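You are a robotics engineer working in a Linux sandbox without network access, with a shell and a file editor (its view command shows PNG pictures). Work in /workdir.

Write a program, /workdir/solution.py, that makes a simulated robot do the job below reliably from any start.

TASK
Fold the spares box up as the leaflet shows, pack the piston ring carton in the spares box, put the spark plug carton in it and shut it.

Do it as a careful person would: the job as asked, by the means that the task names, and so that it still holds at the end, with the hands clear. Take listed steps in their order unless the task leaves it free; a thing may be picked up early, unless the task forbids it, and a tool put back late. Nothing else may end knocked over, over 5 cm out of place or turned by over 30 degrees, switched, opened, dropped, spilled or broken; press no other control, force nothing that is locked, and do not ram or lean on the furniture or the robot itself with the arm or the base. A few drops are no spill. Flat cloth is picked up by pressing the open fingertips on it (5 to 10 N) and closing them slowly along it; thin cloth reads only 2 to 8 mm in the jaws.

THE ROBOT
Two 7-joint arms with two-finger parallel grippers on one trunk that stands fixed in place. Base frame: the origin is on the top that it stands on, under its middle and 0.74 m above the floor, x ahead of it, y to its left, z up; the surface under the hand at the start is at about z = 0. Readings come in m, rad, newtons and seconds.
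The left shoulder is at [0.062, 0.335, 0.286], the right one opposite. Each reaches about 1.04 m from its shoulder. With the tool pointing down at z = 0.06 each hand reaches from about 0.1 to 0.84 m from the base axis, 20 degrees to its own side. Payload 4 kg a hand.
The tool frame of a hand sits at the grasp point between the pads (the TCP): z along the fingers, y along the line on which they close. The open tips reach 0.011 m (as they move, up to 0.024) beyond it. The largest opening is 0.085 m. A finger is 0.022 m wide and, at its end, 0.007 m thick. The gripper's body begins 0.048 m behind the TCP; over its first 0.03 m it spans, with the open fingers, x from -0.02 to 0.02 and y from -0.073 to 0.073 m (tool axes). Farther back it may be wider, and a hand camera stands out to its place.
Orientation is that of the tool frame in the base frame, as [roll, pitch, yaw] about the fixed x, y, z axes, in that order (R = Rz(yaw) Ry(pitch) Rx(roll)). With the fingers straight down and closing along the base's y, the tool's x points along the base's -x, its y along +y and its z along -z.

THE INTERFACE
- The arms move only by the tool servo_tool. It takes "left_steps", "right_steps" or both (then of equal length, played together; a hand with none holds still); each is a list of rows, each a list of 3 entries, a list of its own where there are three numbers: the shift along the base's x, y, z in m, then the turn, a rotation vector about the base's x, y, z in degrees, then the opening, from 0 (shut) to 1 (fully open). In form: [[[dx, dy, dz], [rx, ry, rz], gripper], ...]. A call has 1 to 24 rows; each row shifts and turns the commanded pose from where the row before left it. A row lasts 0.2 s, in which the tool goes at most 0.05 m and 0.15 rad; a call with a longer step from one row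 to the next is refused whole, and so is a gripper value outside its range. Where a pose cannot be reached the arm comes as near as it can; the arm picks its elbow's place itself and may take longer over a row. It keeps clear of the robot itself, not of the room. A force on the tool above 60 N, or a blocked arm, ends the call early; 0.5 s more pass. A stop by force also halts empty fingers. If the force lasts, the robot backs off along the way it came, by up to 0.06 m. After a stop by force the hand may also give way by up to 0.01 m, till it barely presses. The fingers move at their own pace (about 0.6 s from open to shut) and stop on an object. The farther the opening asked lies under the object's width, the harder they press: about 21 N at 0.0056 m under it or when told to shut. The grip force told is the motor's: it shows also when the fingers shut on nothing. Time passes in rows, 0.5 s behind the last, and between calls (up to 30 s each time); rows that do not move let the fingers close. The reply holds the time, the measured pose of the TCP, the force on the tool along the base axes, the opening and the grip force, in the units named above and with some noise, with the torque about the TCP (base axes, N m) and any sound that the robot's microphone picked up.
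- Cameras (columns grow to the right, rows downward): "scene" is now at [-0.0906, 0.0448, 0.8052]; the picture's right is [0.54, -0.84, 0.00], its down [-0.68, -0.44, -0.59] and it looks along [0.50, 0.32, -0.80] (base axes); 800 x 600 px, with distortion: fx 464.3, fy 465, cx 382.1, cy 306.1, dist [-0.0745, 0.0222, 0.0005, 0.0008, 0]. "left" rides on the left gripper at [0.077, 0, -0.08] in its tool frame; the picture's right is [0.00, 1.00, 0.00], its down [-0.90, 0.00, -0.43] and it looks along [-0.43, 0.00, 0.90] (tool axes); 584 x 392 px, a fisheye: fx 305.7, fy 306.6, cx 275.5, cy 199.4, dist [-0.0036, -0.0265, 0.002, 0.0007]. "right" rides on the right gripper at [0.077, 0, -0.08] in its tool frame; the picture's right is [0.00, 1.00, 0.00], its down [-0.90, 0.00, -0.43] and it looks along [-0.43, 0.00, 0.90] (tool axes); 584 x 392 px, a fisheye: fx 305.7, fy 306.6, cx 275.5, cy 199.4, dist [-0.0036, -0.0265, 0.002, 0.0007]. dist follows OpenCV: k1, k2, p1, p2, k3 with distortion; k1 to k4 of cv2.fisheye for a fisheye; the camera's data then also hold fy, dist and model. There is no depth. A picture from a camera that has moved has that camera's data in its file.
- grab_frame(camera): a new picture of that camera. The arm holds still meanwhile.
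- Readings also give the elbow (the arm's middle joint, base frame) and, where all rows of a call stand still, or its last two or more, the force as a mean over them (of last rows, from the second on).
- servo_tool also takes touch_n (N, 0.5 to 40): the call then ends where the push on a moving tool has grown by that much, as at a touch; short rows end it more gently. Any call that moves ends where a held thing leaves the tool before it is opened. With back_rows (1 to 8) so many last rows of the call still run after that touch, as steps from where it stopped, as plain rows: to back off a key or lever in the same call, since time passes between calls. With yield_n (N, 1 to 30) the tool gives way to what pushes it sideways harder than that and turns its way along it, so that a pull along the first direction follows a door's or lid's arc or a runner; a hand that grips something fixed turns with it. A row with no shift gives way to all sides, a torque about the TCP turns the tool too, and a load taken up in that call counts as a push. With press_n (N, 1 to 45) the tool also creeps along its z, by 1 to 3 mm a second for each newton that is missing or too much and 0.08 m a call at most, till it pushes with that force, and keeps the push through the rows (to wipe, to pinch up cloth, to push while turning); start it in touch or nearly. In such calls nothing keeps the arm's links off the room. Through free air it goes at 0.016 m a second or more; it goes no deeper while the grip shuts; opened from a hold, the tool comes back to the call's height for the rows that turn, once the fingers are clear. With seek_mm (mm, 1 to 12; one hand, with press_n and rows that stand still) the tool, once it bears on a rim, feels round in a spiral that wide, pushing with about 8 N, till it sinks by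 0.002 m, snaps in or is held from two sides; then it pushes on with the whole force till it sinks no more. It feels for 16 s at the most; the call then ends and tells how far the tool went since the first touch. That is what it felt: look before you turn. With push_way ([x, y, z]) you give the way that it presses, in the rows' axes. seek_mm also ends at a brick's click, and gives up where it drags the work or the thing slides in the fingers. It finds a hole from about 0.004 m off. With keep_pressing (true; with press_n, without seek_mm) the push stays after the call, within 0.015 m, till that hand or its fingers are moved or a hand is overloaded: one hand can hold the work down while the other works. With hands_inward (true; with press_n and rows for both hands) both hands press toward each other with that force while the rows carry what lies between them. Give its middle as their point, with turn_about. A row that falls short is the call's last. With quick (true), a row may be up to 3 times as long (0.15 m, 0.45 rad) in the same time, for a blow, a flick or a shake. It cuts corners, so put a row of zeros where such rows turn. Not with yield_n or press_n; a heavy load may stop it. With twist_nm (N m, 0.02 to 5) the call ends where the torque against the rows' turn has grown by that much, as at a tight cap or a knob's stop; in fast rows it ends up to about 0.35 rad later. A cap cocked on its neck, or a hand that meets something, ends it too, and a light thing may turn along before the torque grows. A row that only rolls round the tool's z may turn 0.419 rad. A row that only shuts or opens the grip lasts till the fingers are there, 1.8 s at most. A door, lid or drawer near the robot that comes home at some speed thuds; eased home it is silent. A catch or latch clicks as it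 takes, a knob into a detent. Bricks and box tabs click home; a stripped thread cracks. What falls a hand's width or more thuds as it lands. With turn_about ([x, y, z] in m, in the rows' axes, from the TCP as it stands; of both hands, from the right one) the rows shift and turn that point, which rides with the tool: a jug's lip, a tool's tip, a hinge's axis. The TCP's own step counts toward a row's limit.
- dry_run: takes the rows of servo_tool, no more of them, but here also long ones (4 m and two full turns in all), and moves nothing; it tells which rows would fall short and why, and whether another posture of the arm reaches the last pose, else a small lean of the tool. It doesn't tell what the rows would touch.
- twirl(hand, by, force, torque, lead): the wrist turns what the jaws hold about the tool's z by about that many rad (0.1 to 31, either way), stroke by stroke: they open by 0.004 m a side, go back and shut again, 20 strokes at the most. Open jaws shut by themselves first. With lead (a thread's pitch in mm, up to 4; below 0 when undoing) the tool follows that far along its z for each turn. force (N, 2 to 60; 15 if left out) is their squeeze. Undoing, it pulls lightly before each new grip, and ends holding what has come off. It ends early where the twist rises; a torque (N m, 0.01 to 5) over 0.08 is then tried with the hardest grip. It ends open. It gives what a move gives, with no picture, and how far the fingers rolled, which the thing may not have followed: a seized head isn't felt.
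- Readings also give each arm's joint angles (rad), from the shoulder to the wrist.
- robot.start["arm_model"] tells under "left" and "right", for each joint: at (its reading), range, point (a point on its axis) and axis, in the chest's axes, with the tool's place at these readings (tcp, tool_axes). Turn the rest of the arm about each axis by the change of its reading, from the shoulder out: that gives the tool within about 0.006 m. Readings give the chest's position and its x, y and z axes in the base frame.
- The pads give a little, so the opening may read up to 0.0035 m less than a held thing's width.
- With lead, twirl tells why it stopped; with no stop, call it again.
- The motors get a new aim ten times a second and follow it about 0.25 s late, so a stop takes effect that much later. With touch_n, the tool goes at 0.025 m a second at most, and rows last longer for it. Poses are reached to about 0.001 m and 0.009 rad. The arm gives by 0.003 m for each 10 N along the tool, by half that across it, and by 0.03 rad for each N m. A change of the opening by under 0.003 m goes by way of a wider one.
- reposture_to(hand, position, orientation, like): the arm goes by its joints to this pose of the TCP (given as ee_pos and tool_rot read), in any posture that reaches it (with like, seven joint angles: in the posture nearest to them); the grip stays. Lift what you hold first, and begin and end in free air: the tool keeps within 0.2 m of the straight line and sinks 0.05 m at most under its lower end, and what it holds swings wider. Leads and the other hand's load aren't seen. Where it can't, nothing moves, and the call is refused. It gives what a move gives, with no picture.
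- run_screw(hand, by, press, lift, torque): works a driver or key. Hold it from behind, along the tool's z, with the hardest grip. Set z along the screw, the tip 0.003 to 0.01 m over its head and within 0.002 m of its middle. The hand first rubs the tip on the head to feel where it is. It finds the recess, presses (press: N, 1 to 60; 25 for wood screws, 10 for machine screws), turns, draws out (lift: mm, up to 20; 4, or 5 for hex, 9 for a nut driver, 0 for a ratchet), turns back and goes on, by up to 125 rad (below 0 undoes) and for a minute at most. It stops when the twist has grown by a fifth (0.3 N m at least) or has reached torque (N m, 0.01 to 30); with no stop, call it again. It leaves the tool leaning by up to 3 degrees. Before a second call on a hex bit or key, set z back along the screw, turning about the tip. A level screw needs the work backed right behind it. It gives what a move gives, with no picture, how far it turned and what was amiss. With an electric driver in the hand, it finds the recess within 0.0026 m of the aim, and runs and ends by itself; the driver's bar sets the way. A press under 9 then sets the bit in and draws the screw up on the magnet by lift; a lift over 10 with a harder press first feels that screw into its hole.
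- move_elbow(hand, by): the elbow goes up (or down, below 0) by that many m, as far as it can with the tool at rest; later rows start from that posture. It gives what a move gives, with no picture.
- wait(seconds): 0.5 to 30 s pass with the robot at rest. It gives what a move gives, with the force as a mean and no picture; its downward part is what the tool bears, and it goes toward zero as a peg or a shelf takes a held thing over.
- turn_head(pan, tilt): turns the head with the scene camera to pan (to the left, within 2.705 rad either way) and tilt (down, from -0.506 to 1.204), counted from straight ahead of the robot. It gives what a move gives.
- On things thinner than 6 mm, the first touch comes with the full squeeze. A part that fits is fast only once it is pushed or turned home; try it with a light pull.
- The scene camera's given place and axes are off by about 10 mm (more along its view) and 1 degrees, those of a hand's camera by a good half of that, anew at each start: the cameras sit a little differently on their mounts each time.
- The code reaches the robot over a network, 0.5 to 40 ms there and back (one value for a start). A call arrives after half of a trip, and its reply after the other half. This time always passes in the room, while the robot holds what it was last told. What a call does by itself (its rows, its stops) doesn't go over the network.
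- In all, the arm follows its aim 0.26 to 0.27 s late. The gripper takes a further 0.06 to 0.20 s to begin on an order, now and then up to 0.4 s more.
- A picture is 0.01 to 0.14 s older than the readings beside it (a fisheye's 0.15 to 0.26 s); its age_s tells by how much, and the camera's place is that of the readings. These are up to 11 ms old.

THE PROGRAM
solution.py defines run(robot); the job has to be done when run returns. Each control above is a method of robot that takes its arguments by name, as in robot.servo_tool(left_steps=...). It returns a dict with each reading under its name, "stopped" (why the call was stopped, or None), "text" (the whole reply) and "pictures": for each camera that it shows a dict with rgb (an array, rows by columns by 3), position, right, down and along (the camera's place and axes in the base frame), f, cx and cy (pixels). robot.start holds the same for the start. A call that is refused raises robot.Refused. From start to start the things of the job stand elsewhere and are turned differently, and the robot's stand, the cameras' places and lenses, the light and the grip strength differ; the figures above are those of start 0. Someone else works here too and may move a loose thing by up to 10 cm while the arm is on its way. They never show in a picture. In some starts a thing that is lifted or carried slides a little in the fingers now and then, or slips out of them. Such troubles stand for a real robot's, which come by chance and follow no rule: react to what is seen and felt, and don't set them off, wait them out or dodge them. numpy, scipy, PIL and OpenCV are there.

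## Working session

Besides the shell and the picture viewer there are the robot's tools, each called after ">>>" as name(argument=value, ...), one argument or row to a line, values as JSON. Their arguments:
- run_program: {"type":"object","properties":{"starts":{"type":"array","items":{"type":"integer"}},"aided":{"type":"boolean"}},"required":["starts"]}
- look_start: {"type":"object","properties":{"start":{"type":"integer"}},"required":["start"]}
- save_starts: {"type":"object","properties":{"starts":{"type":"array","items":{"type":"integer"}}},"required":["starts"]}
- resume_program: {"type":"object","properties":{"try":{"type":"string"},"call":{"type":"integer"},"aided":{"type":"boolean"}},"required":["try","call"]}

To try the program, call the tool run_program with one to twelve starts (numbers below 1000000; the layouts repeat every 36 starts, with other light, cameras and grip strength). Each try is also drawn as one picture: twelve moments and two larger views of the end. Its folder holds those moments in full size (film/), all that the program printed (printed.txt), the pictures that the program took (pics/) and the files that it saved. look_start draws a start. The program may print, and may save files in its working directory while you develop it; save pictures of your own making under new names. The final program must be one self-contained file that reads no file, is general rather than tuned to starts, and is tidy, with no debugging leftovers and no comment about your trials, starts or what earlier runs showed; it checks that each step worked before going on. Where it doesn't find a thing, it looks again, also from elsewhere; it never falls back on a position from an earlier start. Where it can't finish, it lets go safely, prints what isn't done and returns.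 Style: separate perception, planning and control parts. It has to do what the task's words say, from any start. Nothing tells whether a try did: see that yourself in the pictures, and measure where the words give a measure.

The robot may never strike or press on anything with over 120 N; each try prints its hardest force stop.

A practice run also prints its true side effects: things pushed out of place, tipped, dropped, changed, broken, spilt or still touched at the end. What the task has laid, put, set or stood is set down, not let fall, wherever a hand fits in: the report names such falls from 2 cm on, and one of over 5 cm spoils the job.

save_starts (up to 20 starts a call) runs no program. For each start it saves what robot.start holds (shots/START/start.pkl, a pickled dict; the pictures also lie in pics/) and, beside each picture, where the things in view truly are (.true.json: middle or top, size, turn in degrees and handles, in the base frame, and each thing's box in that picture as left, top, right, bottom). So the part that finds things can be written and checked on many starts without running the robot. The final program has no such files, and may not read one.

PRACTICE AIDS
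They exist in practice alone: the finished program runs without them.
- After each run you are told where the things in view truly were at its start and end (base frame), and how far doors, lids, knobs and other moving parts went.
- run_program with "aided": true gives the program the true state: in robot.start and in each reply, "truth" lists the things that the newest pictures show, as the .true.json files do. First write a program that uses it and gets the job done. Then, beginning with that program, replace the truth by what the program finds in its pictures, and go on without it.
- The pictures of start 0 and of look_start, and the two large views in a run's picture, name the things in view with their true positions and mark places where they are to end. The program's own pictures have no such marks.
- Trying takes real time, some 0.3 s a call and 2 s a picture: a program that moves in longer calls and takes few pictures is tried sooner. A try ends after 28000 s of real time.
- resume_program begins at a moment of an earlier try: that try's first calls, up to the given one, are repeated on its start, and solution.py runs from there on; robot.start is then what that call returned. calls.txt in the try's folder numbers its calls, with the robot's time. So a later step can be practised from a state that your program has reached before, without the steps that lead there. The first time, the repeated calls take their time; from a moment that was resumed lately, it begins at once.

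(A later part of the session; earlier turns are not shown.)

>>> run_program(
  starts=[23,24,25,26,27,28,29,31,32,33,34,35],
  aided=true,
)

```text
start 23: the program ran to its end; ended at 689 s after 307 calls; force stops 0; side effects: none; picture: runs/056_start23/film.png
truly, at the start (base frame, m): spares box middle [0.321, 0.431, 0.002], turned 51.0 degrees; piston ring carton middle [0.661, 0.17, 0.009], turned -29.0 degrees; spares box inside top [0.32, 0.433, 0.003], turned 51.0 degrees; spark plug carton middle [0.576, 0.144, 0.011], turned 155.0 degrees; bottle cap middle [0.622, -0.509, 0.194], turned 135.0 degrees; solvent bottle middle [0.622, -0.509, 0.099], turned 135.0 degrees; spares box right front ear middle [0.468, 0.457, 0.002], turned to -0.0 degrees (shut 90.0, open 0.0); spares box right side middle [0.392, 0.518, 0.002], turned to -0.0 degrees (shut 90.0, open 0.0); spares box front wall middle [0.397, 0.37, 0.002], turned to -0.0 degrees (shut 90.0, open 0.0); spares box wall top middle [0.419, 0.352, 0.002], turned to -0.0 degrees (shut 90.0, open 0.0); spares box inner wall middle [0.441, 0.334, 0.002], turned to -0.0 degrees (shut 90.0, open 0.0); spares box right back ear middle [0.317, 0.579, 0.002], turned to 0.0 degrees (shut 90.0, open 0.0); spares box back wall middle [0.246, 0.493, 0.002], turned to -0.0 degrees (shut 90.0, open 0.0); spares box left front ear middle [0.326, 0.283, 0.002], turned to -0.0 degrees (shut 90.0, open 0.0); spares box left side middle [0.25, 0.345, 0.002], turned to -0.0 degrees (shut 90.0, open 0.0); spares box left back ear middle [0.175, 0.406, 0.002], turned to 0.0 degrees (shut 90.0, open 0.0)
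truly, at the end (base frame, m): spares box middle [0.514, 0.224, 0.002], turned 44.0 degrees; spares box lid middle [0.509, 0.229, 0.053], turned to 92.5 degrees (shut 90.0, open 0.0); spares box wall top middle [0.561, 0.175, 0.053], turned to 81.3 degrees (shut 90.0, open 0.0); spares box left lid wing middle [0.452, 0.17, 0.033], turned to 90.5 degrees (shut 90.0, open 0.0); spares box lid flap middle [0.556, 0.181, 0.031], turned to 87.2 degrees (shut 90.0, open 0.0); spares box left side middle [0.451, 0.164, 0.027], turned to 89.3 degrees (shut 90.0, open 0.0); spares box inner wall middle [0.559, 0.178, 0.028], turned to 97.8 degrees (shut 90.0, open 0.0); sweet wrapper middle [0.549, 0.041, 0.0], its own corners [[0.562, 0.058, 0.0], [0.527, 0.039, 0.0], [0.536, 0.024, 0.0], [0.571, 0.042, 0.0]], 100% lying open; spares box back wall middle [0.463, 0.276, 0.027], turned to 87.5 degrees (shut 90.0, open 0.0); spares box left back ear middle [0.424, 0.233, 0.027], turned to 89.6 degrees (shut 90.0, open 0.0); spares box front wall middle [0.564, 0.172, 0.027], turned to 89.5 degrees (shut 90.0, open 0.0); pebble middle [0.555, 0.064, 0.002], turned -175.0 degrees; spares box right lid wing middle [0.57, 0.284, 0.033], turned to 89.6 degrees (shut 90.0, open 0.0); spares box right side middle [0.576, 0.284, 0.027], turned to 89.9 degrees (shut 90.0, open 0.0); fallen leaf middle [0.82, 0.07, 0.002], turned 18.0 degrees; box leaflet middle [0.261, 0.037, 0.133], turned 140.0 degrees
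truly, parts that move: spares box right front ear turns from 90 (shut) to 0 (open) degrees: -0 at the start, -24.1 to 166.1 on the way, 89.6 at the end; spares box right side turns from 90 (shut) to 0 (open) degrees: -0 at the start, -0 to 144.9 on the way, 89.9 at the end; spares box front wall turns from 90 (shut) to 0 (open) degrees: -0 at the start, -0 to 90.7 on the way, 89.5 at the end; spares box wall top turns from 90 (shut) to 0 (open) degrees: -0 at the start, -0 to 97.2 on the way, 81.3 at the end; spares box inner wall turns from 90 (shut) to 0 (open) degrees: -0 at the start, -0.7 to 109.4 on the way, 97.8 at the end; spares box right back ear turns from 90 (shut) to 0 (open) degrees: 0 at the start, -24.1 to 171.9 on the way, 89.5 at the end; spares box back wall turns from 90 (shut) to 0 (open) degrees: -0 at the start, -0.1 to 90.5 on the way, 87.5 at the end; spares box left front ear turns from 90 (shut) to 0 (open) degrees: -0 at the start, -17.9 to 168.4 on the way, 89.6 at the end

start 24: the program ran to its end; ended at 776 s after 342 calls; force stops 0; side effects: none; picture: runs/056_start24/film.png
truly, at the start (base frame, m): spares box middle [0.365, 0.353, 0.002], turned 25.0 degrees; piston ring carton middle [0.565, 0.106, 0.009], turned 68.0 degrees; spares box inside top [0.365, 0.355, 0.003], turned 25.0 degrees; spark plug carton middle [0.68, 0.232, 0.011], turned 68.0 degrees; bottle cap middle [0.587, -0.544, 0.194], turned 135.0 degrees; solvent bottle middle [0.587, -0.544, 0.099], turned 135.0 degrees; spares box right lid wing middle [0.376, 0.57, 0.002], turned to 0.0 degrees (shut 90.0, open 0.0); spares box right back ear middle [0.426, 0.488, 0.002], turned to 0.0 degrees (shut 90.0, open 0.0); wash pan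 middle [0.75, -0.382, 0.051], turned 135.0 degrees; spares box lid middle [0.285, 0.525, 0.002], turned to 0.0 degrees (shut 90.0, open 0.0); spares box lid flap middle [0.248, 0.604, 0.002], turned to 0.0 degrees (shut 90.0, open 0.0); spares box back wall middle [0.324, 0.441, 0.002], turned to -0.0 degrees (shut 90.0, open 0.0); spares box right side middle [0.467, 0.401, 0.002], turned to -0.0 degrees (shut 90.0, open 0.0); spares box left lid wing middle [0.192, 0.485, 0.002], turned to 0.0 degrees (shut 90.0, open 0.0); spares box left back ear middle [0.223, 0.394, 0.002], turned to 0.0 degrees (shut 90.0, open 0.0)
truly, at the end (base frame, m): spares box lid middle [0.509, 0.231, 0.052], turned to 92.6 degrees (shut 90.0, open 0.0); spares box wall top middle [0.563, 0.178, 0.053], turned to 81.1 degrees (shut 90.0, open 0.0); spares box left lid wing middle [0.454, 0.172, 0.033], turned to 91.0 degrees (shut 90.0, open 0.0); spares box lid flap middle [0.557, 0.183, 0.031], turned to 87.1 degrees (shut 90.0, open 0.0); spares box inner wall middle [0.56, 0.18, 0.028], turned to 98.0 degrees (shut 90.0, open 0.0); spares box left side middle [0.453, 0.165, 0.027], turned to 89.3 degrees (shut 90.0, open 0.0); sweet wrapper middle [0.514, 0.006, 0.0], its own corners [[0.527, 0.023, 0.0], [0.492, 0.004, 0.0], [0.5, -0.012, 0.0], [0.535, 0.007, 0.0]], 100% lying open; spares box front wall middle [0.565, 0.175, 0.027], turned to 89.5 degrees (shut 90.0, open 0.0); spares box back wall middle [0.463, 0.278, 0.027], turned to 87.5 degrees (shut 90.0, open 0.0); pebble middle [0.52, 0.029, 0.002], turned -175.0 degrees; spares box right lid wing middle [0.57, 0.287, 0.033], turned to 88.8 degrees (shut 90.0, open 0.0); spares box right side middle [0.576, 0.287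, 0.027], turned to 89.6 degrees (shut 90.0, open 0.0); fallen leaf middle [0.785, 0.035, 0.002], turned 18.0 degrees; fallen leaf middle [0.768, 0.144, 0.002], turned 100.0 degrees; box leaflet middle [0.22, 0.083, 0.133], turned 130.0 degrees; clean cotton waste middle [0.846, -0.226, 0.016]
truly, parts that move: spares box right lid wing turns from 90 (shut) to 0 (open) degrees: 0 at the start, 0 to 150.9 on the way, 88.8 at the end; spares box right back ear turns from 90 (shut) to 0 (open) degrees: 0 at the start, -25.2 to 169.6 on the way, 89.4 at the end; spares box lid turns from 90 (shut) to 0 (open) degrees: 0 at the start, -1.1 to 92.6 on the way, 92.6 at the end; spares box lid flap turns from 90 (shut) to 0 (open) degrees: 0 at the start, 0 to 106.3 on the way, 87.1 at the end; spares box back wall turns from 90 (shut) to 0 (open) degrees: -0 at the start, -0.1 to 90.5 on the way, 87.5 at the end; spares box right side turns from 90 (shut) to 0 (open) degrees: -0 at the start, -0 to 145.3 on the way, 89.6 at the end; spares box left lid wing turns from 90 (shut) to 0 (open) degrees: 0 at the start, 0 to 155 on the way, 91 at the end; spares box left back ear turns from 90 (shut) to 0 (open) degrees: 0 at the start, -25.4 to 172 on the way, 89.4 at the end

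start 25: the program ran to its end; ended at 726 s after 310 calls; force stops 0; side effects: none; picture: runs/056_start25/film.png
truly, at the start (base frame, m): spares box middle [0.328, 0.418, 0.002], turned 16.0 degrees; piston ring carton middle [0.66, 0.117, 0.009], turned -111.0 degrees; spares box inside top [0.327, 0.42, 0.003], turned 16.0 degrees; spark plug carton middle [0.52, 0.26, 0.011], turned -144.0 degrees; bottle cap middle [0.587, -0.474, 0.194], turned 135.0 degrees; solvent bottle middle [0.587, -0.474, 0.099], turned 135.0 degrees; spares box right back ear middle [0.409, 0.542, 0.002], turned to 0.0 degrees (shut 90.0, open 0.0); spares box right lid wing middle [0.372, 0.631, 0.002], turned to 0.0 degrees (shut 90.0, open 0.0); spares box right side middle [0.436, 0.449, 0.002], turned to -0.0 degrees (shut 90.0, open 0.0); spares box back wall middle [0.301, 0.512, 0.002], turned to -0.0 degrees (shut 90.0, open 0.0); spares box lid middle [0.275, 0.6, 0.002], turned to 0.0 degrees (shut 90.0, open 0.0); spares box lid flap middle [0.251, 0.684, 0.002], turned to 0.0 degrees (shut 90.0, open 0.0); spares box right front ear middle [0.462, 0.356, 0.002], turned to -0.0 degrees (shut 90.0, open 0.0); spares box left lid wing middle [0.177, 0.575, 0.002], turned to 0.0 degrees (shut 90.0, open 0.0); wash pan middle [0.75, -0.311, 0.051], turned 135.0 degrees; spares box left back ear middle [0.193, 0.48, 0.002], turned to 0.0 degrees (shut 90.0, open 0.0)
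truly, at the end (base frame, m): spares box middle [0.512, 0.225, 0.002], turned 45.0 degrees; piston ring carton middle [0.526, 0.244, 0.012], turned 136.0 degrees; spares box inside top [0.511, 0.227, 0.003], turned 45.0 degrees; spark plug carton middle [0.485, 0.2, 0.014], turned 135.0 degrees; spares box wall top middle [0.561, 0.177, 0.053], turned to 81.4 degrees (shut 90.0, open 0.0); spares box left back ear middle [0.422, 0.233, 0.028], turned to 87.8 degrees (shut 90.0, open 0.0); spares box right back ear middle [0.505, 0.315, 0.027], turned to 89.8 degrees (shut 90.0, open 0.0); sweet wrapper middle [0.514, 0.076, 0.0], its own corners [[0.527, 0.094, 0.0], [0.492, 0.075, 0.0], [0.5, 0.059, 0.0], [0.535, 0.078, 0.0]], 100% lying open; pebble middle [0.52, 0.099, 0.002], turned -175.0 degrees; spares box right side middle [0.573, 0.287, 0.027], turned to 89.3 degrees (shut 90.0, open 0.0); spares box left side middle [0.451, 0.163, 0.027], turned to 88.8 degrees (shut 90.0, open 0.0); spares box inner wall middle [0.558, 0.18, 0.028], turned to 97.7 degrees (shut 90.0, open 0.0); spares box back wall middle [0.444, 0.293, 0.008], turned to 14.4 degrees (shut 90.0, open 0.0); spares box front wall middle [0.563, 0.175, 0.027], turned to 89.5 degrees (shut 90.0, open 0.0); spares box left lid wing middle [0.327, 0.294, 0.056], turned to 91.2 degrees (shut 90.0, open 0.0); spares box right lid wing middle [0.442, 0.41, 0.056], turned to 90.4 degrees (shut 90.0, open 0.0)
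truly, parts that move: spares box right back ear turns from 90 (shut) to 0 (open) degrees: 0 at the start, -22.7 to 165.5 on the way, 89.8 at the end; spares box right lid wing turns from 90 (shut) to 0 (open) degrees: 0 at the start, 0 to 153.7 on the way, 90.4 at the end; spares box right side turns from 90 (shut) to 0 (open) degrees: -0 at the start, -0 to 144.4 on the way, 89.3 at the end; spares box back wall turns from 90 (shut) to 0 (open) degrees: -0 at the start, -0.1 to 90.5 on the way, 14.4 at the end; spares box lid turns from 90 (shut) to 0 (open) degrees: 0 at the start, -0.5 to 21.7 on the way, 5.8 at the end; spares box lid flap turns from 90 (shut) to 0 (open) degrees: 0 at the start, 0 to 109.3 on the way, 52.9 at the end; spares box right front ear turns from 90 (shut) to 0 (open) degrees: -0 at the start, -22.8 to 166 on the way, 89.6 at the end; spares box left lid wing turns from 90 (shut) to 0 (open) degrees: 0 at the start, 0 to 153.8 on the way, 91.2 at the end

start 26: the program ran to its end; ended at 813 s after 356 calls; force stops 0; side effects: none; picture: runs/056_start26/film.png
truly, at the start (base frame, m): spares box middle [0.354, 0.386, 0.002], turned 30.0 degrees; piston ring carton middle [0.62, 0.275, 0.009], turned 38.0 degrees; spares box inside top [0.353, 0.387, 0.003], turned 30.0 degrees; spark plug carton middle [0.589, 0.18, 0.011], turned -52.0 degrees; box leaflet middle [0.223, 0.089, 0.133], turned 126.0 degrees; pebble middle [0.52, 0.029, 0.002], turned -175.0 degrees; sweet wrapper middle [0.514, 0.006, 0.0], its own corners [[0.527, 0.023, 0.0], [0.492, 0.004, 0.0], [0.5, -0.012, 0.0], [0.535, 0.007, 0.0]], 100% lying open; spares box right lid wing middle [0.344, 0.603, 0.002], turned to 0.0 degrees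 (shut 90.0, open 0.0); spares box right back ear middle [0.402, 0.526, 0.002], turned to 0.0 degrees (shut 90.0, open 0.0); spares box left front ear middle [0.307, 0.245, 0.002], turned to -0.0 degrees (shut 90.0, open 0.0); spares box inner wall middle [0.432, 0.253, 0.002], turned to -0.0 degrees (shut 90.0, open 0.0); spares box right side middle [0.451, 0.443, 0.002], turned to -0.0 degrees (shut 90.0, open 0.0); spares box lid middle [0.259, 0.549, 0.002], turned to 0.0 degrees (shut 90.0, open 0.0); spares box back wall middle [0.305, 0.47, 0.002], turned to -0.0 degrees (shut 90.0, open 0.0); spares box wall top middle [0.418, 0.277, 0.002], turned to -0.0 degrees (shut 90.0, open 0.0); spares box lid flap middle [0.214, 0.625, 0.002], turned to 0.0 degrees (shut 90.0, open 0.0)
truly, at the end (base frame, m): spares box middle [0.513, 0.225, 0.002], turned 45.0 degrees; spares box lid middle [0.508, 0.23, 0.052], turned to 92.5 degrees (shut 90.0, open 0.0); spares box wall top middle [0.561, 0.177, 0.053], turned to 80.9 degrees (shut 90.0, open 0.0); spares box left lid wing middle [0.452, 0.17, 0.033], turned to 90.7 degrees (shut 90.0, open 0.0); spares box lid flap middle [0.556, 0.183, 0.031], turned to 87.2 degrees (shut 90.0, open 0.0); spares box inner wall middle [0.559, 0.18, 0.028], turned to 98.2 degrees (shut 90.0, open 0.0); spares box left side middle [0.452, 0.164, 0.027], turned to 89.3 degrees (shut 90.0, open 0.0); spares box front wall middle [0.564, 0.174, 0.027], turned to 89.5 degrees (shut 90.0, open 0.0); spares box back wall middle [0.461, 0.276, 0.027], turned to 87.5 degrees (shut 90.0, open 0.0); sweet wrapper middle [0.514, 0.006, 0.0], its own corners [[0.527, 0.023, 0.0], [0.492, 0.004, 0.0], [0.5, -0.012, 0.0], [0.535, 0.007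, 0.0]], 100% lying open; spares box left back ear middle [0.423, 0.232, 0.027], turned to 89.4 degrees (shut 90.0, open 0.0); pebble middle [0.52, 0.029, 0.002], turned -175.0 degrees; spares box right lid wing middle [0.568, 0.286, 0.033], turned to 89.3 degrees (shut 90.0, open 0.0); spares box right side middle [0.574, 0.287, 0.027], turned to 89.4 degrees (shut 90.0, open 0.0); fallen leaf middle [0.785, 0.035, 0.002], turned 18.0 degrees; fallen leaf middle [0.768, 0.144, 0.002], turned 100.0 degrees
truly, parts that move: spares box right lid wing turns from 90 (shut) to 0 (open) degrees: 0 at the start, 0 to 152.3 on the way, 89.3 at the end; spares box right back ear turns from 90 (shut) to 0 (open) degrees: 0 at the start, -24.6 to 166 on the way, 89.4 at the end; spares box left front ear turns from 90 (shut) to 0 (open) degrees: -0 at the start, -26.2 to 166.5 on the way, 89.6 at the end; spares box inner wall turns from 90 (shut) to 0 (open) degrees: -0 at the start, -0.2 to 109 on the way, 98.2 at the end; spares box right side turns from 90 (shut) to 0 (open) degrees: -0 at the start, -0 to 145.1 on the way, 89.4 at the end; spares box lid turns from 90 (shut) to 0 (open) degrees: 0 at the start, -0.5 to 92.5 on the way, 92.5 at the end; spares box back wall turns from 90 (shut) to 0 (open) degrees: -0 at the start, -0.3 to 90.5 on the way, 87.5 at the end; spares box wall top turns from 90 (shut) to 0 (open) degrees: -0 at the start, -0 to 97.6 on the way, 80.9 at the end

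start 27: the program ran to its end; ended at 684 s after 309 calls; force stops 0; side effects: none; picture: runs/056_start27/film.png
truly, at the start (base frame, m): spares box middle [0.341, 0.297, 0.002], turned 62.0 degrees; piston ring carton middle [0.626, 0.065, 0.009], turned 148.0 degrees; spares box inside top [0.339, 0.298, 0.003], turned 62.0 degrees; spark plug carton middle [0.538, 0.134, 0.011], turned 40.0 degrees; box leaflet middle [0.21, 0.042, 0.133], turned 130.0 degrees; spares box left front ear middle [0.374, 0.152, 0.002], turned to -0.0 degrees (shut 90.0, open 0.0); pebble middle [0.52, -0.042, 0.002], turned -175.0 degrees; spares box right back ear middle [0.308, 0.441, 0.002], turned to 0.0 degrees (shut 90.0, open 0.0); sweet wrapper middle [0.514, -0.065, 0.0], its own corners [[0.527, -0.048, 0.0], [0.492, -0.067, 0.0], [0.5, -0.082, 0.0], [0.535, -0.064, 0.0]], 100% lying open; spares box right side middle [0.394, 0.396, 0.002], turned to -0.0 degrees (shut 90.0, open 0.0); spares box right lid wing middle [0.219, 0.477, 0.002], turned to 0.0 degrees (shut 90.0, open 0.0); spares box left side middle [0.288, 0.198, 0.002], turned to -0.0 degrees (shut 90.0, open 0.0); spares box right front ear middle [0.48, 0.35, 0.002], turned to -0.0 degrees (shut 90.0, open 0.0); spares box back wall middle [0.255, 0.343, 0.002], turned to -0.0 degrees (shut 90.0, open 0.0); spares box inner wall middle [0.477, 0.224, 0.002], turned to -0.0 degrees (shut 90.0, open 0.0); spares box wall top middle [0.452, 0.238, 0.002], turned to -0.0 degrees (shut 90.0, open 0.0)
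truly, at the end (base frame, m): spares box middle [0.515, 0.225, 0.002], turned 44.0 degrees; spares box lid middle [0.51, 0.23, 0.053], turned to 91.9 degrees (shut 90.0, open 0.0); spares box wall top middle [0.563, 0.176, 0.053], turned to 81.4 degrees (shut 90.0, open 0.0); pebble middle [0.52, -0.042, 0.002], turned -175.0 degrees; spares box left lid wing middle [0.454, 0.171, 0.034], turned to 91.2 degrees (shut 90.0, open 0.0); spares box lid flap middle [0.557, 0.182, 0.033], turned to 87.7 degrees (shut 90.0, open 0.0); sweet wrapper middle [0.514, -0.065, 0.0], its own corners [[0.527, -0.048, 0.0], [0.492, -0.067, 0.0], [0.5, -0.082, 0.0], [0.535, -0.064, 0.0]], 100% lying open; spares box left side middle [0.453, 0.164, 0.027], turned to 89.2 degrees (shut 90.0, open 0.0); spares box inner wall middle [0.56, 0.179, 0.028], turned to 97.7 degrees (shut 90.0, open 0.0); spares box back wall middle [0.464, 0.277, 0.027], turned to 87.5 degrees (shut 90.0, open 0.0); spares box left back ear middle [0.425, 0.233, 0.027], turned to 89.5 degrees (shut 90.0, open 0.0); spares box front wall middle [0.565, 0.174, 0.027], turned to 89.5 degrees (shut 90.0, open 0.0); spares box right lid wing middle [0.571, 0.286, 0.034], turned to 88.0 degrees (shut 90.0, open 0.0); spares box right side middle [0.577, 0.286, 0.027], turned to 89.5 degrees (shut 90.0, open 0.0); fallen leaf middle [0.785, -0.036, 0.002], turned 18.0 degrees; fallen leaf middle [0.768, 0.073, 0.002], turned 100.0 degrees
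truly, parts that move: spares box left front ear turns from 90 (shut) to 0 (open) degrees: -0 at the start, -24.3 to 167 on the way, 89.6 at the end; spares box right back ear turns from 90 (shut) to 0 (open) degrees: 0 at the start, -24.3 to 166.8 on the way, 89.4 at the end; spares box right side turns from 90 (shut) to 0 (open) degrees: -0 at the start, -0 to 144.9 on the way, 89.5 at the end; spares box right lid wing turns from 90 (shut) to 0 (open) degrees: 0 at the start, 0 to 149.3 on the way, 88 at the end; spares box left side turns from 90 (shut) to 0 (open) degrees: -0 at the start, -0 to 144.9 on the way, 89.2 at the end; spares box right front ear turns from 90 (shut) to 0 (open) degrees: -0 at the start, -24.3 to 168.1 on the way, 89.6 at the end; spares box back wall turns from 90 (shut) to 0 (open) degrees: -0 at the start, -0.1 to 90.5 on the way, 87.5 at the end; spares box inner wall turns from 90 (shut) to 0 (open) degrees: -0 at the start, -0.4 to 107.5 on the way, 97.7 at the end

start 28: the program ran to its end; ended at 653 s after 289 calls; force stops 0; side effects: none; picture: runs/056_start28/film.png
truly, at the start (base frame, m): spares box middle [0.383, 0.322, 0.002], turned 33.0 degrees; piston ring carton middle [0.506, 0.046, 0.009], turned 19.0 degrees; spares box inside top [0.382, 0.323, 0.003], turned 33.0 degrees; spark plug carton middle [0.63, 0.096, 0.011], turned -171.0 degrees; bottle cap middle [0.587, -0.615, 0.194], turned 135.0 degrees; solvent bottle middle [0.587, -0.615, 0.099], turned 135.0 degrees; spares box right lid wing middle [0.364, 0.538, 0.002], turned to 0.0 degrees (shut 90.0, open 0.0); spares box right back ear middle [0.425, 0.463, 0.002], turned to 0.0 degrees (shut 90.0, open 0.0); wash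 pan middle [0.75, -0.453, 0.051], turned 135.0 degrees; spares box right side middle [0.477, 0.382, 0.002], turned to -0.0 degrees (shut 90.0, open 0.0); spares box lid middle [0.281, 0.481, 0.002], turned to -0.0 degrees (shut 90.0, open 0.0); spares box lid flap middle [0.234, 0.555, 0.002], turned to 0.0 degrees (shut 90.0, open 0.0); spares box back wall middle [0.33, 0.404, 0.002], turned to -0.0 degrees (shut 90.0, open 0.0); spares box right front ear middle [0.53, 0.3, 0.002], turned to -0.0 degrees (shut 90.0, open 0.0); spares box left lid wing middle [0.194, 0.429, 0.002], turned to 0.0 degrees (shut 90.0, open 0.0); spares box left back ear middle [0.236, 0.343, 0.002], turned to 0.0 degrees (shut 90.0, open 0.0)
truly, at the end (base frame, m): spares box middle [0.516, 0.225, 0.002], turned 45.0 degrees; spares box lid middle [0.511, 0.23, 0.054], turned to 91.7 degrees (shut 90.0, open 0.0); spares box wall top middle [0.564, 0.176, 0.053], turned to 81.3 degrees (shut 90.0, open 0.0); pebble middle [0.52, -0.042, 0.002], turned -175.0 degrees; spares box left lid wing middle [0.455, 0.17, 0.034], turned to 90.9 degrees (shut 90.0, open 0.0); spares box lid flap middle [0.558, 0.182, 0.034], turned to 87.9 degrees (shut 90.0, open 0.0); sweet wrapper middle [0.514, -0.065, 0.0], its own corners [[0.527, -0.048, 0.0], [0.492, -0.067, 0.0], [0.5, -0.082, 0.0], [0.535, -0.064, 0.0]], 100% lying open; spares box inner wall middle [0.561, 0.179, 0.028], turned to 97.8 degrees (shut 90.0, open 0.0); spares box left side middle [0.454, 0.163, 0.027], turned to 89.3 degrees (shut 90.0, open 0.0); spares box back wall middle [0.464, 0.276, 0.027], turned to 87.5 degrees (shut 90.0, open 0.0); spares box left back ear middle [0.426, 0.232, 0.027], turned to 89.4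 degrees (shut 90.0, open 0.0); spares box front wall middle [0.566, 0.174, 0.027], turned to 89.5 degrees (shut 90.0, open 0.0); spares box right lid wing middle [0.572, 0.286, 0.034], turned to 88.8 degrees (shut 90.0, open 0.0); spares box right side middle [0.577, 0.286, 0.027], turned to 89.5 degrees (shut 90.0, open 0.0); fallen leaf middle [0.785, -0.036, 0.002], turned 18.0 degrees; fallen leaf middle [0.768, 0.073, 0.002], turned 100.0 degrees
truly, parts that move: spares box right lid wing turns from 90 (shut) to 0 (open) degrees: 0 at the start, 0 to 151.1 on the way, 88.8 at the end; spares box right back ear turns from 90 (shut) to 0 (open) degrees: 0 at the start, -19.4 to 164.8 on the way, 89.4 at the end; spares box right side turns from 90 (shut) to 0 (open) degrees: -0 at the start, -0 to 143.2 on the way, 89.5 at the end; spares box lid turns from 90 (shut) to 0 (open) degrees: -0 at the start, -0.5 to 91.7 on the way, 91.7 at the end; spares box lid flap turns from 90 (shut) to 0 (open) degrees: 0 at the start, 0 to 106.9 on the way, 87.9 at the end; spares box back wall turns from 90 (shut) to 0 (open) degrees: -0 at the start, -0.1 to 90.5 on the way, 87.5 at the end; spares box right front ear turns from 90 (shut) to 0 (open) degrees: -0 at the start, -19.4 to 165.9 on the way, 89.6 at the end; spares box left lid wing turns from 90 (shut) to 0 (open) degrees: 0 at the start, 0 to 155 on the way, 90.9 at the end

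start 29: the program ran to its end; ended at 684 s after 308 calls; force stops 0; side effects: none; picture: runs/056_start29/film.png
truly, at the start (base frame, m): spares box middle [0.369, 0.339, 0.002], turned 22.0 degrees; piston ring carton middle [0.597, 0.048, 0.009], turned 60.0 degrees; spares box inside top [0.369, 0.341, 0.003], turned 22.0 degrees; spark plug carton middle [0.569, 0.159, 0.011], turned -82.0 degrees; spares box right back ear middle [0.436, 0.471, 0.002], turned to 0.0 degrees (shut 90.0, open 0.0); box leaflet middle [0.212, 0.057, 0.133], turned 131.0 degrees; spares box right side middle [0.473, 0.382, 0.002], turned to -0.0 degrees (shut 90.0, open 0.0); spares box back wall middle [0.332, 0.429, 0.002], turned to -0.0 degrees (shut 90.0, open 0.0); spares box right lid wing middle [0.39, 0.555, 0.002], turned to 0.0 degrees (shut 90.0, open 0.0); spares box right front ear middle [0.51, 0.292, 0.002], turned to -0.0 degrees (shut 90.0, open 0.0); spares box lid middle [0.297, 0.514, 0.002], turned to -0.0 degrees (shut 90.0, open 0.0); spares box front wall middle [0.406, 0.249, 0.002], turned to -0.0 degrees (shut 90.0, open 0.0); spares box inner wall middle [0.428, 0.196, 0.002], turned to -0.0 degrees (shut 90.0, open 0.0); pebble middle [0.52, -0.042, 0.002], turned -175.0 degrees; spares box wall top middle [0.417, 0.222, 0.002], turned to -0.0 degrees (shut 90.0, open 0.0); spares box left front ear middle [0.303, 0.206, 0.002], turned to -0.0 degrees (shut 90.0, open 0.0)
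truly, at the end (base frame, m): spares box middle [0.513, 0.223, 0.002], turned 45.0 degrees; spares box lid middle [0.508, 0.228, 0.054], turned to 91.7 degrees (shut 90.0, open 0.0); spares box wall top middle [0.561, 0.174, 0.053], turned to 81.4 degrees (shut 90.0, open 0.0); pebble middle [0.52, -0.042, 0.002], turned -175.0 degrees; spares box left lid wing middle [0.452, 0.168, 0.034], turned to 91.2 degrees (shut 90.0, open 0.0); spares box lid flap middle [0.555, 0.18, 0.034], turned to 87.9 degrees (shut 90.0, open 0.0); sweet wrapper middle [0.514, -0.065, 0.0], its own corners [[0.527, -0.048, 0.0], [0.492, -0.067, 0.0], [0.5, -0.082, 0.0], [0.535, -0.064, 0.0]], 100% lying open; spares box left side middle [0.451, 0.162, 0.027], turned to 89.2 degrees (shut 90.0, open 0.0); spares box inner wall middle [0.559, 0.177, 0.028], turned to 97.7 degrees (shut 90.0, open 0.0); spares box back wall middle [0.462, 0.275, 0.027], turned to 87.4 degrees (shut 90.0, open 0.0); spares box left back ear middle [0.424, 0.23, 0.027], turned to 89.5 degrees (shut 90.0, open 0.0); spares box front wall middle [0.564, 0.172, 0.027], turned to 89.5 degrees (shut 90.0, open 0.0); spares box right lid wing middle [0.569, 0.283, 0.034], turned to 89.3 degrees (shut 90.0, open 0.0); spares box right side middle [0.575, 0.284, 0.027], turned to 89.7 degrees (shut 90.0, open 0.0); fallen leaf middle [0.785, -0.036, 0.002], turned 18.0 degrees; fallen leaf middle [0.768, 0.073, 0.002], turned 100.0 degrees
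truly, parts that move: spares box right back ear turns from 90 (shut) to 0 (open) degrees: 0 at the start, -26.2 to 168.8 on the way, 89.4 at the end; spares box right side turns from 90 (shut) to 0 (open) degrees: -0 at the start, -0 to 145.6 on the way, 89.7 at the end; spares box back wall turns from 90 (shut) to 0 (open) degrees: -0 at the start, -0.1 to 90.5 on the way, 87.4 at the end; spares box right lid wing turns from 90 (shut) to 0 (open) degrees: 0 at the start, 0 to 151.9 on the way, 89.3 at the end; spares box right front ear turns from 90 (shut) to 0 (open) degrees: -0 at the start, -26.2 to 169 on the way, 89.6 at the end; spares box lid turns from 90 (shut) to 0 (open) degrees: -0 at the start, -0.6 to 91.7 on the way, 91.7 at the end; spares box front wall turns from 90 (shut) to 0 (open) degrees: -0 at the start, -0 to 90.5 on the way, 89.5 at the end; spares box inner wall turns from 90 (shut) to 0 (open) degrees: -0 at the start, -1.3 to 107.8 on the way, 97.7 at the end

start 31: the program ran to its end; ended at 677 s after 306 calls; force stops 0; side effects: none; picture: runs/056_start31/film.png
truly, at the start (base frame, m): spares box middle [0.305, 0.321, 0.002], turned 49.0 degrees; piston ring carton middle [0.45, 0.12, 0.009], turned -32.0 degrees; spares box inside top [0.303, 0.322, 0.003], turned 49.0 degrees; spark plug carton middle [0.67, -0.003, 0.011], turned 75.0 degrees; bottle cap middle [0.587, -0.615, 0.194], turned 135.0 degrees; solvent bottle middle [0.587, -0.615, 0.099], turned 135.0 degrees; spares box right front ear middle [0.452, 0.342, 0.002], turned to -0.0 degrees (shut 90.0, open 0.0); spares box right side middle [0.378, 0.406, 0.002], turned to -0.0 degrees (shut 90.0, open 0.0); wash pan middle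 [0.75, -0.453, 0.051], turned 135.0 degrees; spares box right back ear middle [0.305, 0.469, 0.002], turned to 0.0 degrees (shut 90.0, open 0.0); spares box front wall middle [0.378, 0.257, 0.002], turned to -0.0 degrees (shut 90.0, open 0.0); spares box wall top middle [0.4, 0.238, 0.002], turned to -0.0 degrees (shut 90.0, open 0.0); spares box inner wall middle [0.421, 0.22, 0.002], turned to -0.0 degrees (shut 90.0, open 0.0); spares box back wall middle [0.231, 0.385, 0.002], turned to -0.0 degrees (shut 90.0, open 0.0); spares box right lid wing middle [0.226, 0.524, 0.002], turned to 0.0 degrees (shut 90.0, open 0.0); spares box left front ear middle [0.305, 0.173, 0.002], turned to -0.0 degrees (shut 90.0, open 0.0)
truly, at the end (base frame, m): spares box middle [0.518, 0.222, 0.002], turned 45.0 degrees; spares box lid middle [0.512, 0.227, 0.053], turned to 92.2 degrees (shut 90.0, open 0.0); spares box wall top middle [0.566, 0.174, 0.053], turned to 81.1 degrees (shut 90.0, open 0.0); spares box left lid wing middle [0.457, 0.167, 0.034], turned to 90.6 degrees (shut 90.0, open 0.0); pebble middle [0.52, -0.042, 0.002], turned -175.0 degrees; spares box lid flap middle [0.56, 0.18, 0.032], turned to 87.4 degrees (shut 90.0, open 0.0); sweet wrapper middle [0.514, -0.065, 0.0], its own corners [[0.527, -0.048, 0.0], [0.492, -0.067, 0.0], [0.5, -0.082, 0.0], [0.535, -0.064, 0.0]], 100% lying open; spares box left side middle [0.456, 0.161, 0.027], turned to 89.6 degrees (shut 90.0, open 0.0); spares box inner wall middle [0.563, 0.176, 0.028], turned to 98.0 degrees (shut 90.0, open 0.0); spares box back wall middle [0.466, 0.273, 0.027], turned to 87.5 degrees (shut 90.0, open 0.0); spares box front wall middle [0.568, 0.171, 0.027], turned to 89.5 degrees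 (shut 90.0, open 0.0); spares box right lid wing middle [0.573, 0.283, 0.034], turned to 89.8 degrees (shut 90.0, open 0.0); spares box right side middle [0.579, 0.284, 0.027], turned to 89.7 degrees (shut 90.0, open 0.0); fallen leaf middle [0.785, -0.036, 0.002], turned 18.0 degrees; fallen leaf middle [0.768, 0.073, 0.002], turned 100.0 degrees; box leaflet middle [0.212, 0.055, 0.133], turned 134.0 degrees
truly, parts that move: spares box right front ear turns from 90 (shut) to 0 (open) degrees: -0 at the start, -23.5 to 167.3 on the way, 89.6 at the end; spares box right side turns from 90 (shut) to 0 (open) degrees: -0 at the start, -0 to 144.6 on the way, 89.7 at the end; spares box right back ear turns from 90 (shut) to 0 (open) degrees: 0 at the start, -23.5 to 169.5 on the way, 89.4 at the end; spares box front wall turns from 90 (shut) to 0 (open) degrees: -0 at the start, -0 to 90.7 on the way, 89.5 at the end; spares box wall top turns from 90 (shut) to 0 (open) degrees: -0 at the start, -0 to 98 on the way, 81.1 at the end; spares box inner wall turns from 90 (shut) to 0 (open) degrees: -0 at the start, -0.4 to 108.5 on the way, 98 at the end; spares box back wall turns from 90 (shut) to 0 (open) degrees: -0 at the start, -0.1 to 90.5 on the way, 87.5 at the end; spares box right lid wing turns from 90 (shut) to 0 (open) degrees: 0 at the start, 0 to 153.3 on the way, 89.8 at the end

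start 32: the program ran to its end; ended at 715 s after 322 calls; force stops 0; side effects: none; picture: runs/056_start32/film.png
truly, at the start (base frame, m): spares box middle [0.305, 0.411, 0.002], turned 24.0 degrees; piston ring carton middle [0.442, 0.145, 0.009], turned -24.0 degrees; spares box inside top [0.305, 0.413, 0.003], turned 24.0 degrees; spark plug carton middle [0.517, 0.08, 0.011], turned 35.0 degrees; box leaflet middle [0.202, 0.077, 0.133], turned 132.0 degrees; spares box right side middle [0.408, 0.457, 0.002], turned to -0.0 degrees (shut 90.0, open 0.0); spares box right front ear middle [0.447, 0.368, 0.002], turned to -0.0 degrees (shut 90.0, open 0.0); spares box right back ear middle [0.368, 0.545, 0.002], turned to 0.0 degrees (shut 90.0, open 0.0); pebble middle [0.485, -0.007, 0.002], turned -175.0 degrees; sweet wrapper middle [0.478, -0.03, 0.0], its own corners [[0.492, -0.012, 0.0], [0.456, -0.031, 0.0], [0.465, -0.047, 0.0], [0.5, -0.028, 0.0]], 100% lying open; spares box front wall middle [0.345, 0.322, 0.002], turned to -0.0 degrees (shut 90.0, open 0.0); spares box back wall middle [0.266, 0.5, 0.002], turned to -0.0 degrees (shut 90.0, open 0.0); spares box right lid wing middle [0.319, 0.628, 0.002], turned to 0.0 degrees (shut 90.0, open 0.0); spares box wall top middle [0.357, 0.296, 0.002], turned to -0.0 degrees (shut 90.0, open 0.0); spares box inner wall middle [0.368, 0.27, 0.002], turned to 0.0 degrees (shut 90.0, open 0.0); spares box left front ear middle [0.243, 0.277, 0.002], turned to -0.0 degrees (shut 90.0, open 0.0)
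truly, at the end (base frame, m): spares box middle [0.514, 0.226, 0.002], turned 45.0 degrees; spares box inside top [0.513, 0.228, 0.003], turned 45.0 degrees; spares box lid middle [0.509, 0.231, 0.051], turned to 93.5 degrees (shut 90.0, open 0.0); spares box wall top middle [0.563, 0.178, 0.053], turned to 81.1 degrees (shut 90.0, open 0.0); spares box left lid wing middle [0.454, 0.172, 0.032], turned to 91.8 degrees (shut 90.0, open 0.0); spares box lid flap middle [0.557, 0.184, 0.029], turned to 86.3 degrees (shut 90.0, open 0.0); spares box left side middle [0.453, 0.165, 0.027], turned to 89.4 degrees (shut 90.0, open 0.0); spares box inner wall middle [0.56, 0.181, 0.028], turned to 98.0 degrees (shut 90.0, open 0.0); spares box back wall middle [0.462, 0.278, 0.027], turned to 87.6 degrees (shut 90.0, open 0.0); spares box left back ear middle [0.424, 0.233, 0.027], turned to 89.6 degrees (shut 90.0, open 0.0); spares box front wall middle [0.565, 0.176, 0.027], turned to 89.5 degrees (shut 90.0, open 0.0); pebble middle [0.485, -0.007, 0.002], turned -175.0 degrees; sweet wrapper middle [0.478, -0.03, 0.0], its own corners [[0.492, -0.012, 0.0], [0.456, -0.031, 0.0], [0.465, -0.047, 0.0], [0.5, -0.028, 0.0]], 100% lying open; spares box right side middle [0.575, 0.288, 0.027], turned to 89.5 degrees (shut 90.0, open 0.0); fallen leaf middle [0.749, 0.0, 0.002], turned 18.0 degrees; fallen leaf middle [0.733, 0.108, 0.002], turned 100.0 degrees
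truly, parts that move: spares box right side turns from 90 (shut) to 0 (open) degrees: -0 at the start, -0 to 145.6 on the way, 89.5 at the end; spares box right front ear turns from 90 (shut) to 0 (open) degrees: -0 at the start, -26.3 to 169.2 on the way, 89.6 at the end; spares box right back ear turns from 90 (shut) to 0 (open) degrees: 0 at the start, -26.2 to 170.1 on the way, 89.4 at the end; spares box front wall turns from 90 (shut) to 0 (open) degrees: -0 at the start, -0 to 90.6 on the way, 89.5 at the end; spares box back wall turns from 90 (shut) to 0 (open) degrees: -0 at the start, -0.2 to 90.5 on the way, 87.6 at the end; spares box right lid wing turns from 90 (shut) to 0 (open) degrees: 0 at the start, 0 to 154.6 on the way, 90.1 at the end; spares box wall top turns from 90 (shut) to 0 (open) degrees: -0 at the start, -0 to 98.1 on the way, 81.1 at the end; spares box inner wall turns from 90 (shut) to 0 (open) degrees: 0 at the start, 0 to 109.4 on the way, 98 at the end

start 33: the program ran to its end; ended at 726 s after 324 calls; force stops 0; side effects: none; picture: runs/056_start33/film.png
truly, at the start (base frame, m): spares box middle [0.31, 0.386, 0.002], turned 53.0 degrees; piston ring carton middle [0.634, 0.102, 0.009], turned -16.0 degrees; spares box inside top [0.309, 0.387, 0.003], turned 53.0 degrees; spark plug carton middle [0.573, 0.209, 0.011], turned 175.0 degrees; bottle cap middle [0.587, -0.544, 0.194], turned 135.0 degrees; solvent bottle middle [0.587, -0.544, 0.099], turned 135.0 degrees; spares box right side middle [0.377, 0.476, 0.002], turned to -0.0 degrees (shut 90.0, open 0.0); spares box right front ear middle [0.455, 0.418, 0.002], turned to -0.0 degrees (shut 90.0, open 0.0); spares box right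 back ear middle [0.3, 0.534, 0.002], turned to 0.0 degrees (shut 90.0, open 0.0); wash pan middle [0.75, -0.382, 0.051], turned 135.0 degrees; spares box front wall middle [0.388, 0.328, 0.002], turned to -0.0 degrees (shut 90.0, open 0.0); spares box wall top middle [0.411, 0.311, 0.002], turned to -0.0 degrees (shut 90.0, open 0.0); spares box right lid wing middle [0.216, 0.582, 0.002], turned to 0.0 degrees (shut 90.0, open 0.0); spares box inner wall middle [0.434, 0.294, 0.002], turned to -0.0 degrees (shut 90.0, open 0.0); spares box back wall middle [0.232, 0.444, 0.002], turned to -0.0 degrees (shut 90.0, open 0.0); spares box lid middle [0.158, 0.499, 0.002], turned to 0.0 degrees (shut 90.0, open 0.0)
truly, at the end (base frame, m): spares box middle [0.512, 0.225, 0.002], turned 45.0 degrees; spares box lid middle [0.507, 0.23, 0.053], turned to 92.0 degrees (shut 90.0, open 0.0); spares box wall top middle [0.561, 0.176, 0.053], turned to 80.9 degrees (shut 90.0, open 0.0); spares box left lid wing middle [0.452, 0.17, 0.034], turned to 90.9 degrees (shut 90.0, open 0.0); spares box lid flap middle [0.555, 0.182, 0.033], turned to 87.6 degrees (shut 90.0, open 0.0); spares box inner wall middle [0.558, 0.179, 0.028], turned to 98.2 degrees (shut 90.0, open 0.0); sweet wrapper middle [0.514, 0.006, 0.0], its own corners [[0.527, 0.023, 0.0], [0.492, 0.004, 0.0], [0.5, -0.012, 0.0], [0.535, 0.007, 0.0]], 100% lying open; spares box left side middle [0.451, 0.163, 0.027], turned to 89.2 degrees (shut 90.0, open 0.0); spares box front wall middle [0.563, 0.174, 0.027], turned to 89.5 degrees (shut 90.0, open 0.0); pebble middle [0.52, 0.029, 0.002], turned -175.0 degrees; spares box back wall middle [0.461, 0.276, 0.027], turned to 87.5 degrees (shut 90.0, open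 0.0); spares box left back ear middle [0.423, 0.232, 0.027], turned to 89.4 degrees (shut 90.0, open 0.0); spares box right lid wing middle [0.568, 0.286, 0.034], turned to 89.6 degrees (shut 90.0, open 0.0); spares box right side middle [0.574, 0.286, 0.027], turned to 89.7 degrees (shut 90.0, open 0.0); fallen leaf middle [0.785, 0.035, 0.002], turned 18.0 degrees; fallen leaf middle [0.768, 0.144, 0.002], turned 100.0 degrees
truly, parts that move: spares box right side turns from 90 (shut) to 0 (open) degrees: -0 at the start, -0 to 145.8 on the way, 89.7 at the end; spares box right front ear turns from 90 (shut) to 0 (open) degrees: -0 at the start, -26.8 to 168.9 on the way, 89.6 at the end; spares box right back ear turns from 90 (shut) to 0 (open) degrees: 0 at the start, -26.8 to 168.4 on the way, 89.4 at the end; spares box front wall turns from 90 (shut) to 0 (open) degrees: -0 at the start, -0 to 90.6 on the way, 89.5 at the end; spares box wall top turns from 90 (shut) to 0 (open) degrees: -0 at the start, -0 to 97.1 on the way, 80.9 at the end; spares box right lid wing turns from 90 (shut) to 0 (open) degrees: 0 at the start, 0 to 152.8 on the way, 89.6 at the end; spares box inner wall turns from 90 (shut) to 0 (open) degrees: -0 at the start, -0.3 to 108.8 on the way, 98.2 at the end; spares box back wall turns from 90 (shut) to 0 (open) degrees: -0 at the start, -0.3 to 90.5 on the way, 87.5 at the end

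start 34: the program ran to its end; ended at 671 s after 302 calls; force stops 0; side effects: none; picture: runs/056_start34/film.png
truly, at the start (base frame, m): spares box middle [0.29, 0.371, 0.002], turned 62.0 degrees; piston ring carton middle [0.487, 0.2, 0.009], turned 154.0 degrees; spares box inside top [0.289, 0.372, 0.003], turned 62.0 degrees; spark plug carton middle [0.614, 0.077, 0.011], turned 162.0 degrees; bottle cap middle [0.587, -0.544, 0.194], turned 135.0 degrees; solvent bottle middle [0.587, -0.544, 0.099], turned 135.0 degrees; wash pan middle [0.75, -0.382, 0.051], turned 135.0 degrees; spares box right front ear middle [0.429, 0.425, 0.002], turned to -0.0 degrees (shut 90.0, open 0.0); spares box right side middle [0.342, 0.471, 0.002], turned to -0.0 degrees (shut 90.0, open 0.0); spares box right back ear middle [0.256, 0.515, 0.002], turned to 0.0 degrees (shut 90.0, open 0.0); spares box front wall middle [0.377, 0.326, 0.002], turned to -0.0 degrees (shut 90.0, open 0.0); spares box wall top middle [0.402, 0.313, 0.002], turned to -0.0 degrees (shut 90.0, open 0.0); spares box inner wall middle [0.427, 0.3, 0.002], turned to -0.0 degrees (shut 90.0, open 0.0); spares box back wall middle [0.204, 0.416, 0.002], turned to -0.0 degrees (shut 90.0, open 0.0); spares box right lid wing middle [0.167, 0.55, 0.002], turned to 0.0 degrees (shut 90.0, open 0.0)
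truly, at the end (base frame, m): spares box middle [0.513, 0.226, 0.002], turned 45.0 degrees; spares box lid middle [0.508, 0.231, 0.053], turned to 91.7 degrees (shut 90.0, open 0.0); spares box wall top middle [0.562, 0.178, 0.053], turned to 80.7 degrees (shut 90.0, open 0.0); spares box left lid wing middle [0.453, 0.172, 0.034], turned to 91.6 degrees (shut 90.0, open 0.0); spares box lid flap middle [0.556, 0.184, 0.033], turned to 87.9 degrees (shut 90.0, open 0.0); spares box inner wall middle [0.559, 0.18, 0.028], turned to 98.4 degrees (shut 90.0, open 0.0); spares box left side middle [0.452, 0.165, 0.027], turned to 89.2 degrees (shut 90.0, open 0.0); sweet wrapper middle [0.514, 0.006, 0.0], its own corners [[0.527, 0.023, 0.0], [0.492, 0.004, 0.0], [0.5, -0.012, 0.0], [0.535, 0.007, 0.0]], 100% lying open; spares box back wall middle [0.462, 0.278, 0.027], turned to 87.5 degrees (shut 90.0, open 0.0); spares box front wall middle [0.564, 0.175, 0.027], turned to 89.5 degrees (shut 90.0, open 0.0); pebble middle [0.52, 0.029, 0.002], turned -175.0 degrees; spares box right lid wing middle [0.569, 0.287, 0.034], turned to 88.4 degrees (shut 90.0, open 0.0); spares box right side middle [0.575, 0.288, 0.027], turned to 89.3 degrees (shut 90.0, open 0.0); fallen leaf middle [0.785, 0.035, 0.002], turned 18.0 degrees; fallen leaf middle [0.768, 0.144, 0.002], turned 100.0 degrees; clean cotton waste middle [0.846, -0.226, 0.016]
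truly, parts that move: spares box right front ear turns from 90 (shut) to 0 (open) degrees: -0 at the start, -25.9 to 169.6 on the way, 89.6 at the end; spares box right side turns from 90 (shut) to 0 (open) degrees: -0 at the start, -0 to 145.5 on the way, 89.3 at the end; spares box right back ear turns from 90 (shut) to 0 (open) degrees: 0 at the start, -25.9 to 167.2 on the way, 89.4 at the end; spares box front wall turns from 90 (shut) to 0 (open) degrees: -0 at the start, -0 to 90.6 on the way, 89.5 at the end; spares box wall top turns from 90 (shut) to 0 (open) degrees: -0 at the start, -0 to 97.5 on the way, 80.7 at the end; spares box inner wall turns from 90 (shut) to 0 (open) degrees: -0 at the start, -0.4 to 109.2 on the way, 98.4 at the end; spares box back wall turns from 90 (shut) to 0 (open) degrees: -0 at the start, -0.2 to 90.5 on the way, 87.5 at the end; spares box right lid wing turns from 90 (shut) to 0 (open) degrees: 0 at the start, 0 to 150.4 on the way, 88.4 at the end

start 35: the program ran to its end; ended at 746 s after 333 calls; force stops 0; side effects: none; picture: runs/056_start35/film.png
truly, at the start (base frame, m): spares box middle [0.375, 0.369, 0.002], turned 55.0 degrees; piston ring carton middle [0.498, 0.122, 0.009], turned 126.0 degrees; spares box inside top [0.373, 0.37, 0.003], turned 55.0 degrees; spark plug carton middle [0.58, 0.205, 0.011], turned -134.0 degrees; box leaflet middle [0.216, 0.068, 0.133], turned 135.0 degrees; spares box right back ear middle [0.36, 0.517, 0.002], turned to 0.0 degrees (shut 90.0, open 0.0); spares box right side middle [0.439, 0.461, 0.002], turned to -0.0 degrees (shut 90.0, open 0.0); sweet wrapper middle [0.514, 0.006, 0.0], its own corners [[0.527, 0.023, 0.0],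 [0.492, 0.004, 0.0], [0.5, -0.012, 0.0], [0.535, 0.007, 0.0]], 100% lying open; pebble middle [0.52, 0.029, 0.002], turned -175.0 degrees; spares box back wall middle [0.295, 0.425, 0.002], turned to -0.0 degrees (shut 90.0, open 0.0); spares box right lid wing middle [0.275, 0.563, 0.002], turned to 0.0 degrees (shut 90.0, open 0.0); spares box right front ear middle [0.519, 0.405, 0.002], turned to -0.0 degrees (shut 90.0, open 0.0); spares box lid middle [0.22, 0.478, 0.002], turned to 0.0 degrees (shut 90.0, open 0.0); spares box left front ear middle [0.39, 0.222, 0.002], turned to -0.0 degrees (shut 90.0, open 0.0); spares box front wall middle [0.454, 0.314, 0.002], turned to -0.0 degrees (shut 90.0, open 0.0); spares box wall top middle [0.478, 0.297, 0.002], turned to -0.0 degrees (shut 90.0, open 0.0)
truly, at the end (base frame, m): spares box middle [0.515, 0.223, 0.002], turned 44.0 degrees; spares box lid middle [0.51, 0.228, 0.054], turned to 91.6 degrees (shut 90.0, open 0.0); spares box wall top middle [0.563, 0.174, 0.053], turned to 80.9 degrees (shut 90.0, open 0.0); spares box left lid wing middle [0.454, 0.169, 0.034], turned to 90.4 degrees (shut 90.0, open 0.0); spares box lid flap middle [0.557, 0.18, 0.034], turned to 88.0 degrees (shut 90.0, open 0.0); spares box left side middle [0.453, 0.162, 0.027], turned to 89.2 degrees (shut 90.0, open 0.0); spares box inner wall middle [0.561, 0.177, 0.028], turned to 98.2 degrees (shut 90.0, open 0.0); spares box back wall middle [0.465, 0.275, 0.027], turned to 87.4 degrees (shut 90.0, open 0.0); sweet wrapper middle [0.514, 0.006, 0.0], its own corners [[0.527, 0.023, 0.0], [0.492, 0.004, 0.0], [0.5, -0.012, 0.0], [0.535, 0.007, 0.0]], 100% lying open; spares box left back ear middle [0.426, 0.231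, 0.027], turned to 89.4 degrees (shut 90.0, open 0.0); pebble middle [0.52, 0.029, 0.002], turned -175.0 degrees; spares box front wall middle [0.566, 0.171, 0.027], turned to 89.5 degrees (shut 90.0, open 0.0); spares box right lid wing middle [0.572, 0.283, 0.034], turned to 89.5 degrees (shut 90.0, open 0.0); spares box right side middle [0.578, 0.283, 0.027], turned to 89.4 degrees (shut 90.0, open 0.0); fallen leaf middle [0.785, 0.035, 0.002], turned 18.0 degrees; fallen leaf middle [0.768, 0.144, 0.002], turned 100.0 degrees
truly, parts that move: spares box right back ear turns from 90 (shut) to 0 (open) degrees: 0 at the start, -23.2 to 168.1 on the way, 89.4 at the end; spares box right side turns from 90 (shut) to 0 (open) degrees: -0 at the start, -0 to 144.6 on the way, 89.4 at the end; spares box back wall turns from 90 (shut) to 0 (open) degrees: -0 at the start, -0.2 to 90.5 on the way, 87.4 at the end; spares box right lid wing turns from 90 (shut) to 0 (open) degrees: 0 at the start, 0 to 152 on the way, 89.5 at the end; spares box right front ear turns from 90 (shut) to 0 (open) degrees: -0 at the start, -23.3 to 169.1 on the way, 89.6 at the end; spares box lid turns from 90 (shut) to 0 (open) degrees: 0 at the start, -0.4 to 91.6 on the way, 91.6 at the end; spares box left front ear turns from 90 (shut) to 0 (open) degrees: -0 at the start, -23.7 to 170 on the way, 89.6 at the end; spares box front wall turns from 90 (shut) to 0 (open) degrees: -0 at the start, -0 to 90.7 on the way, 89.5 at the end
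```

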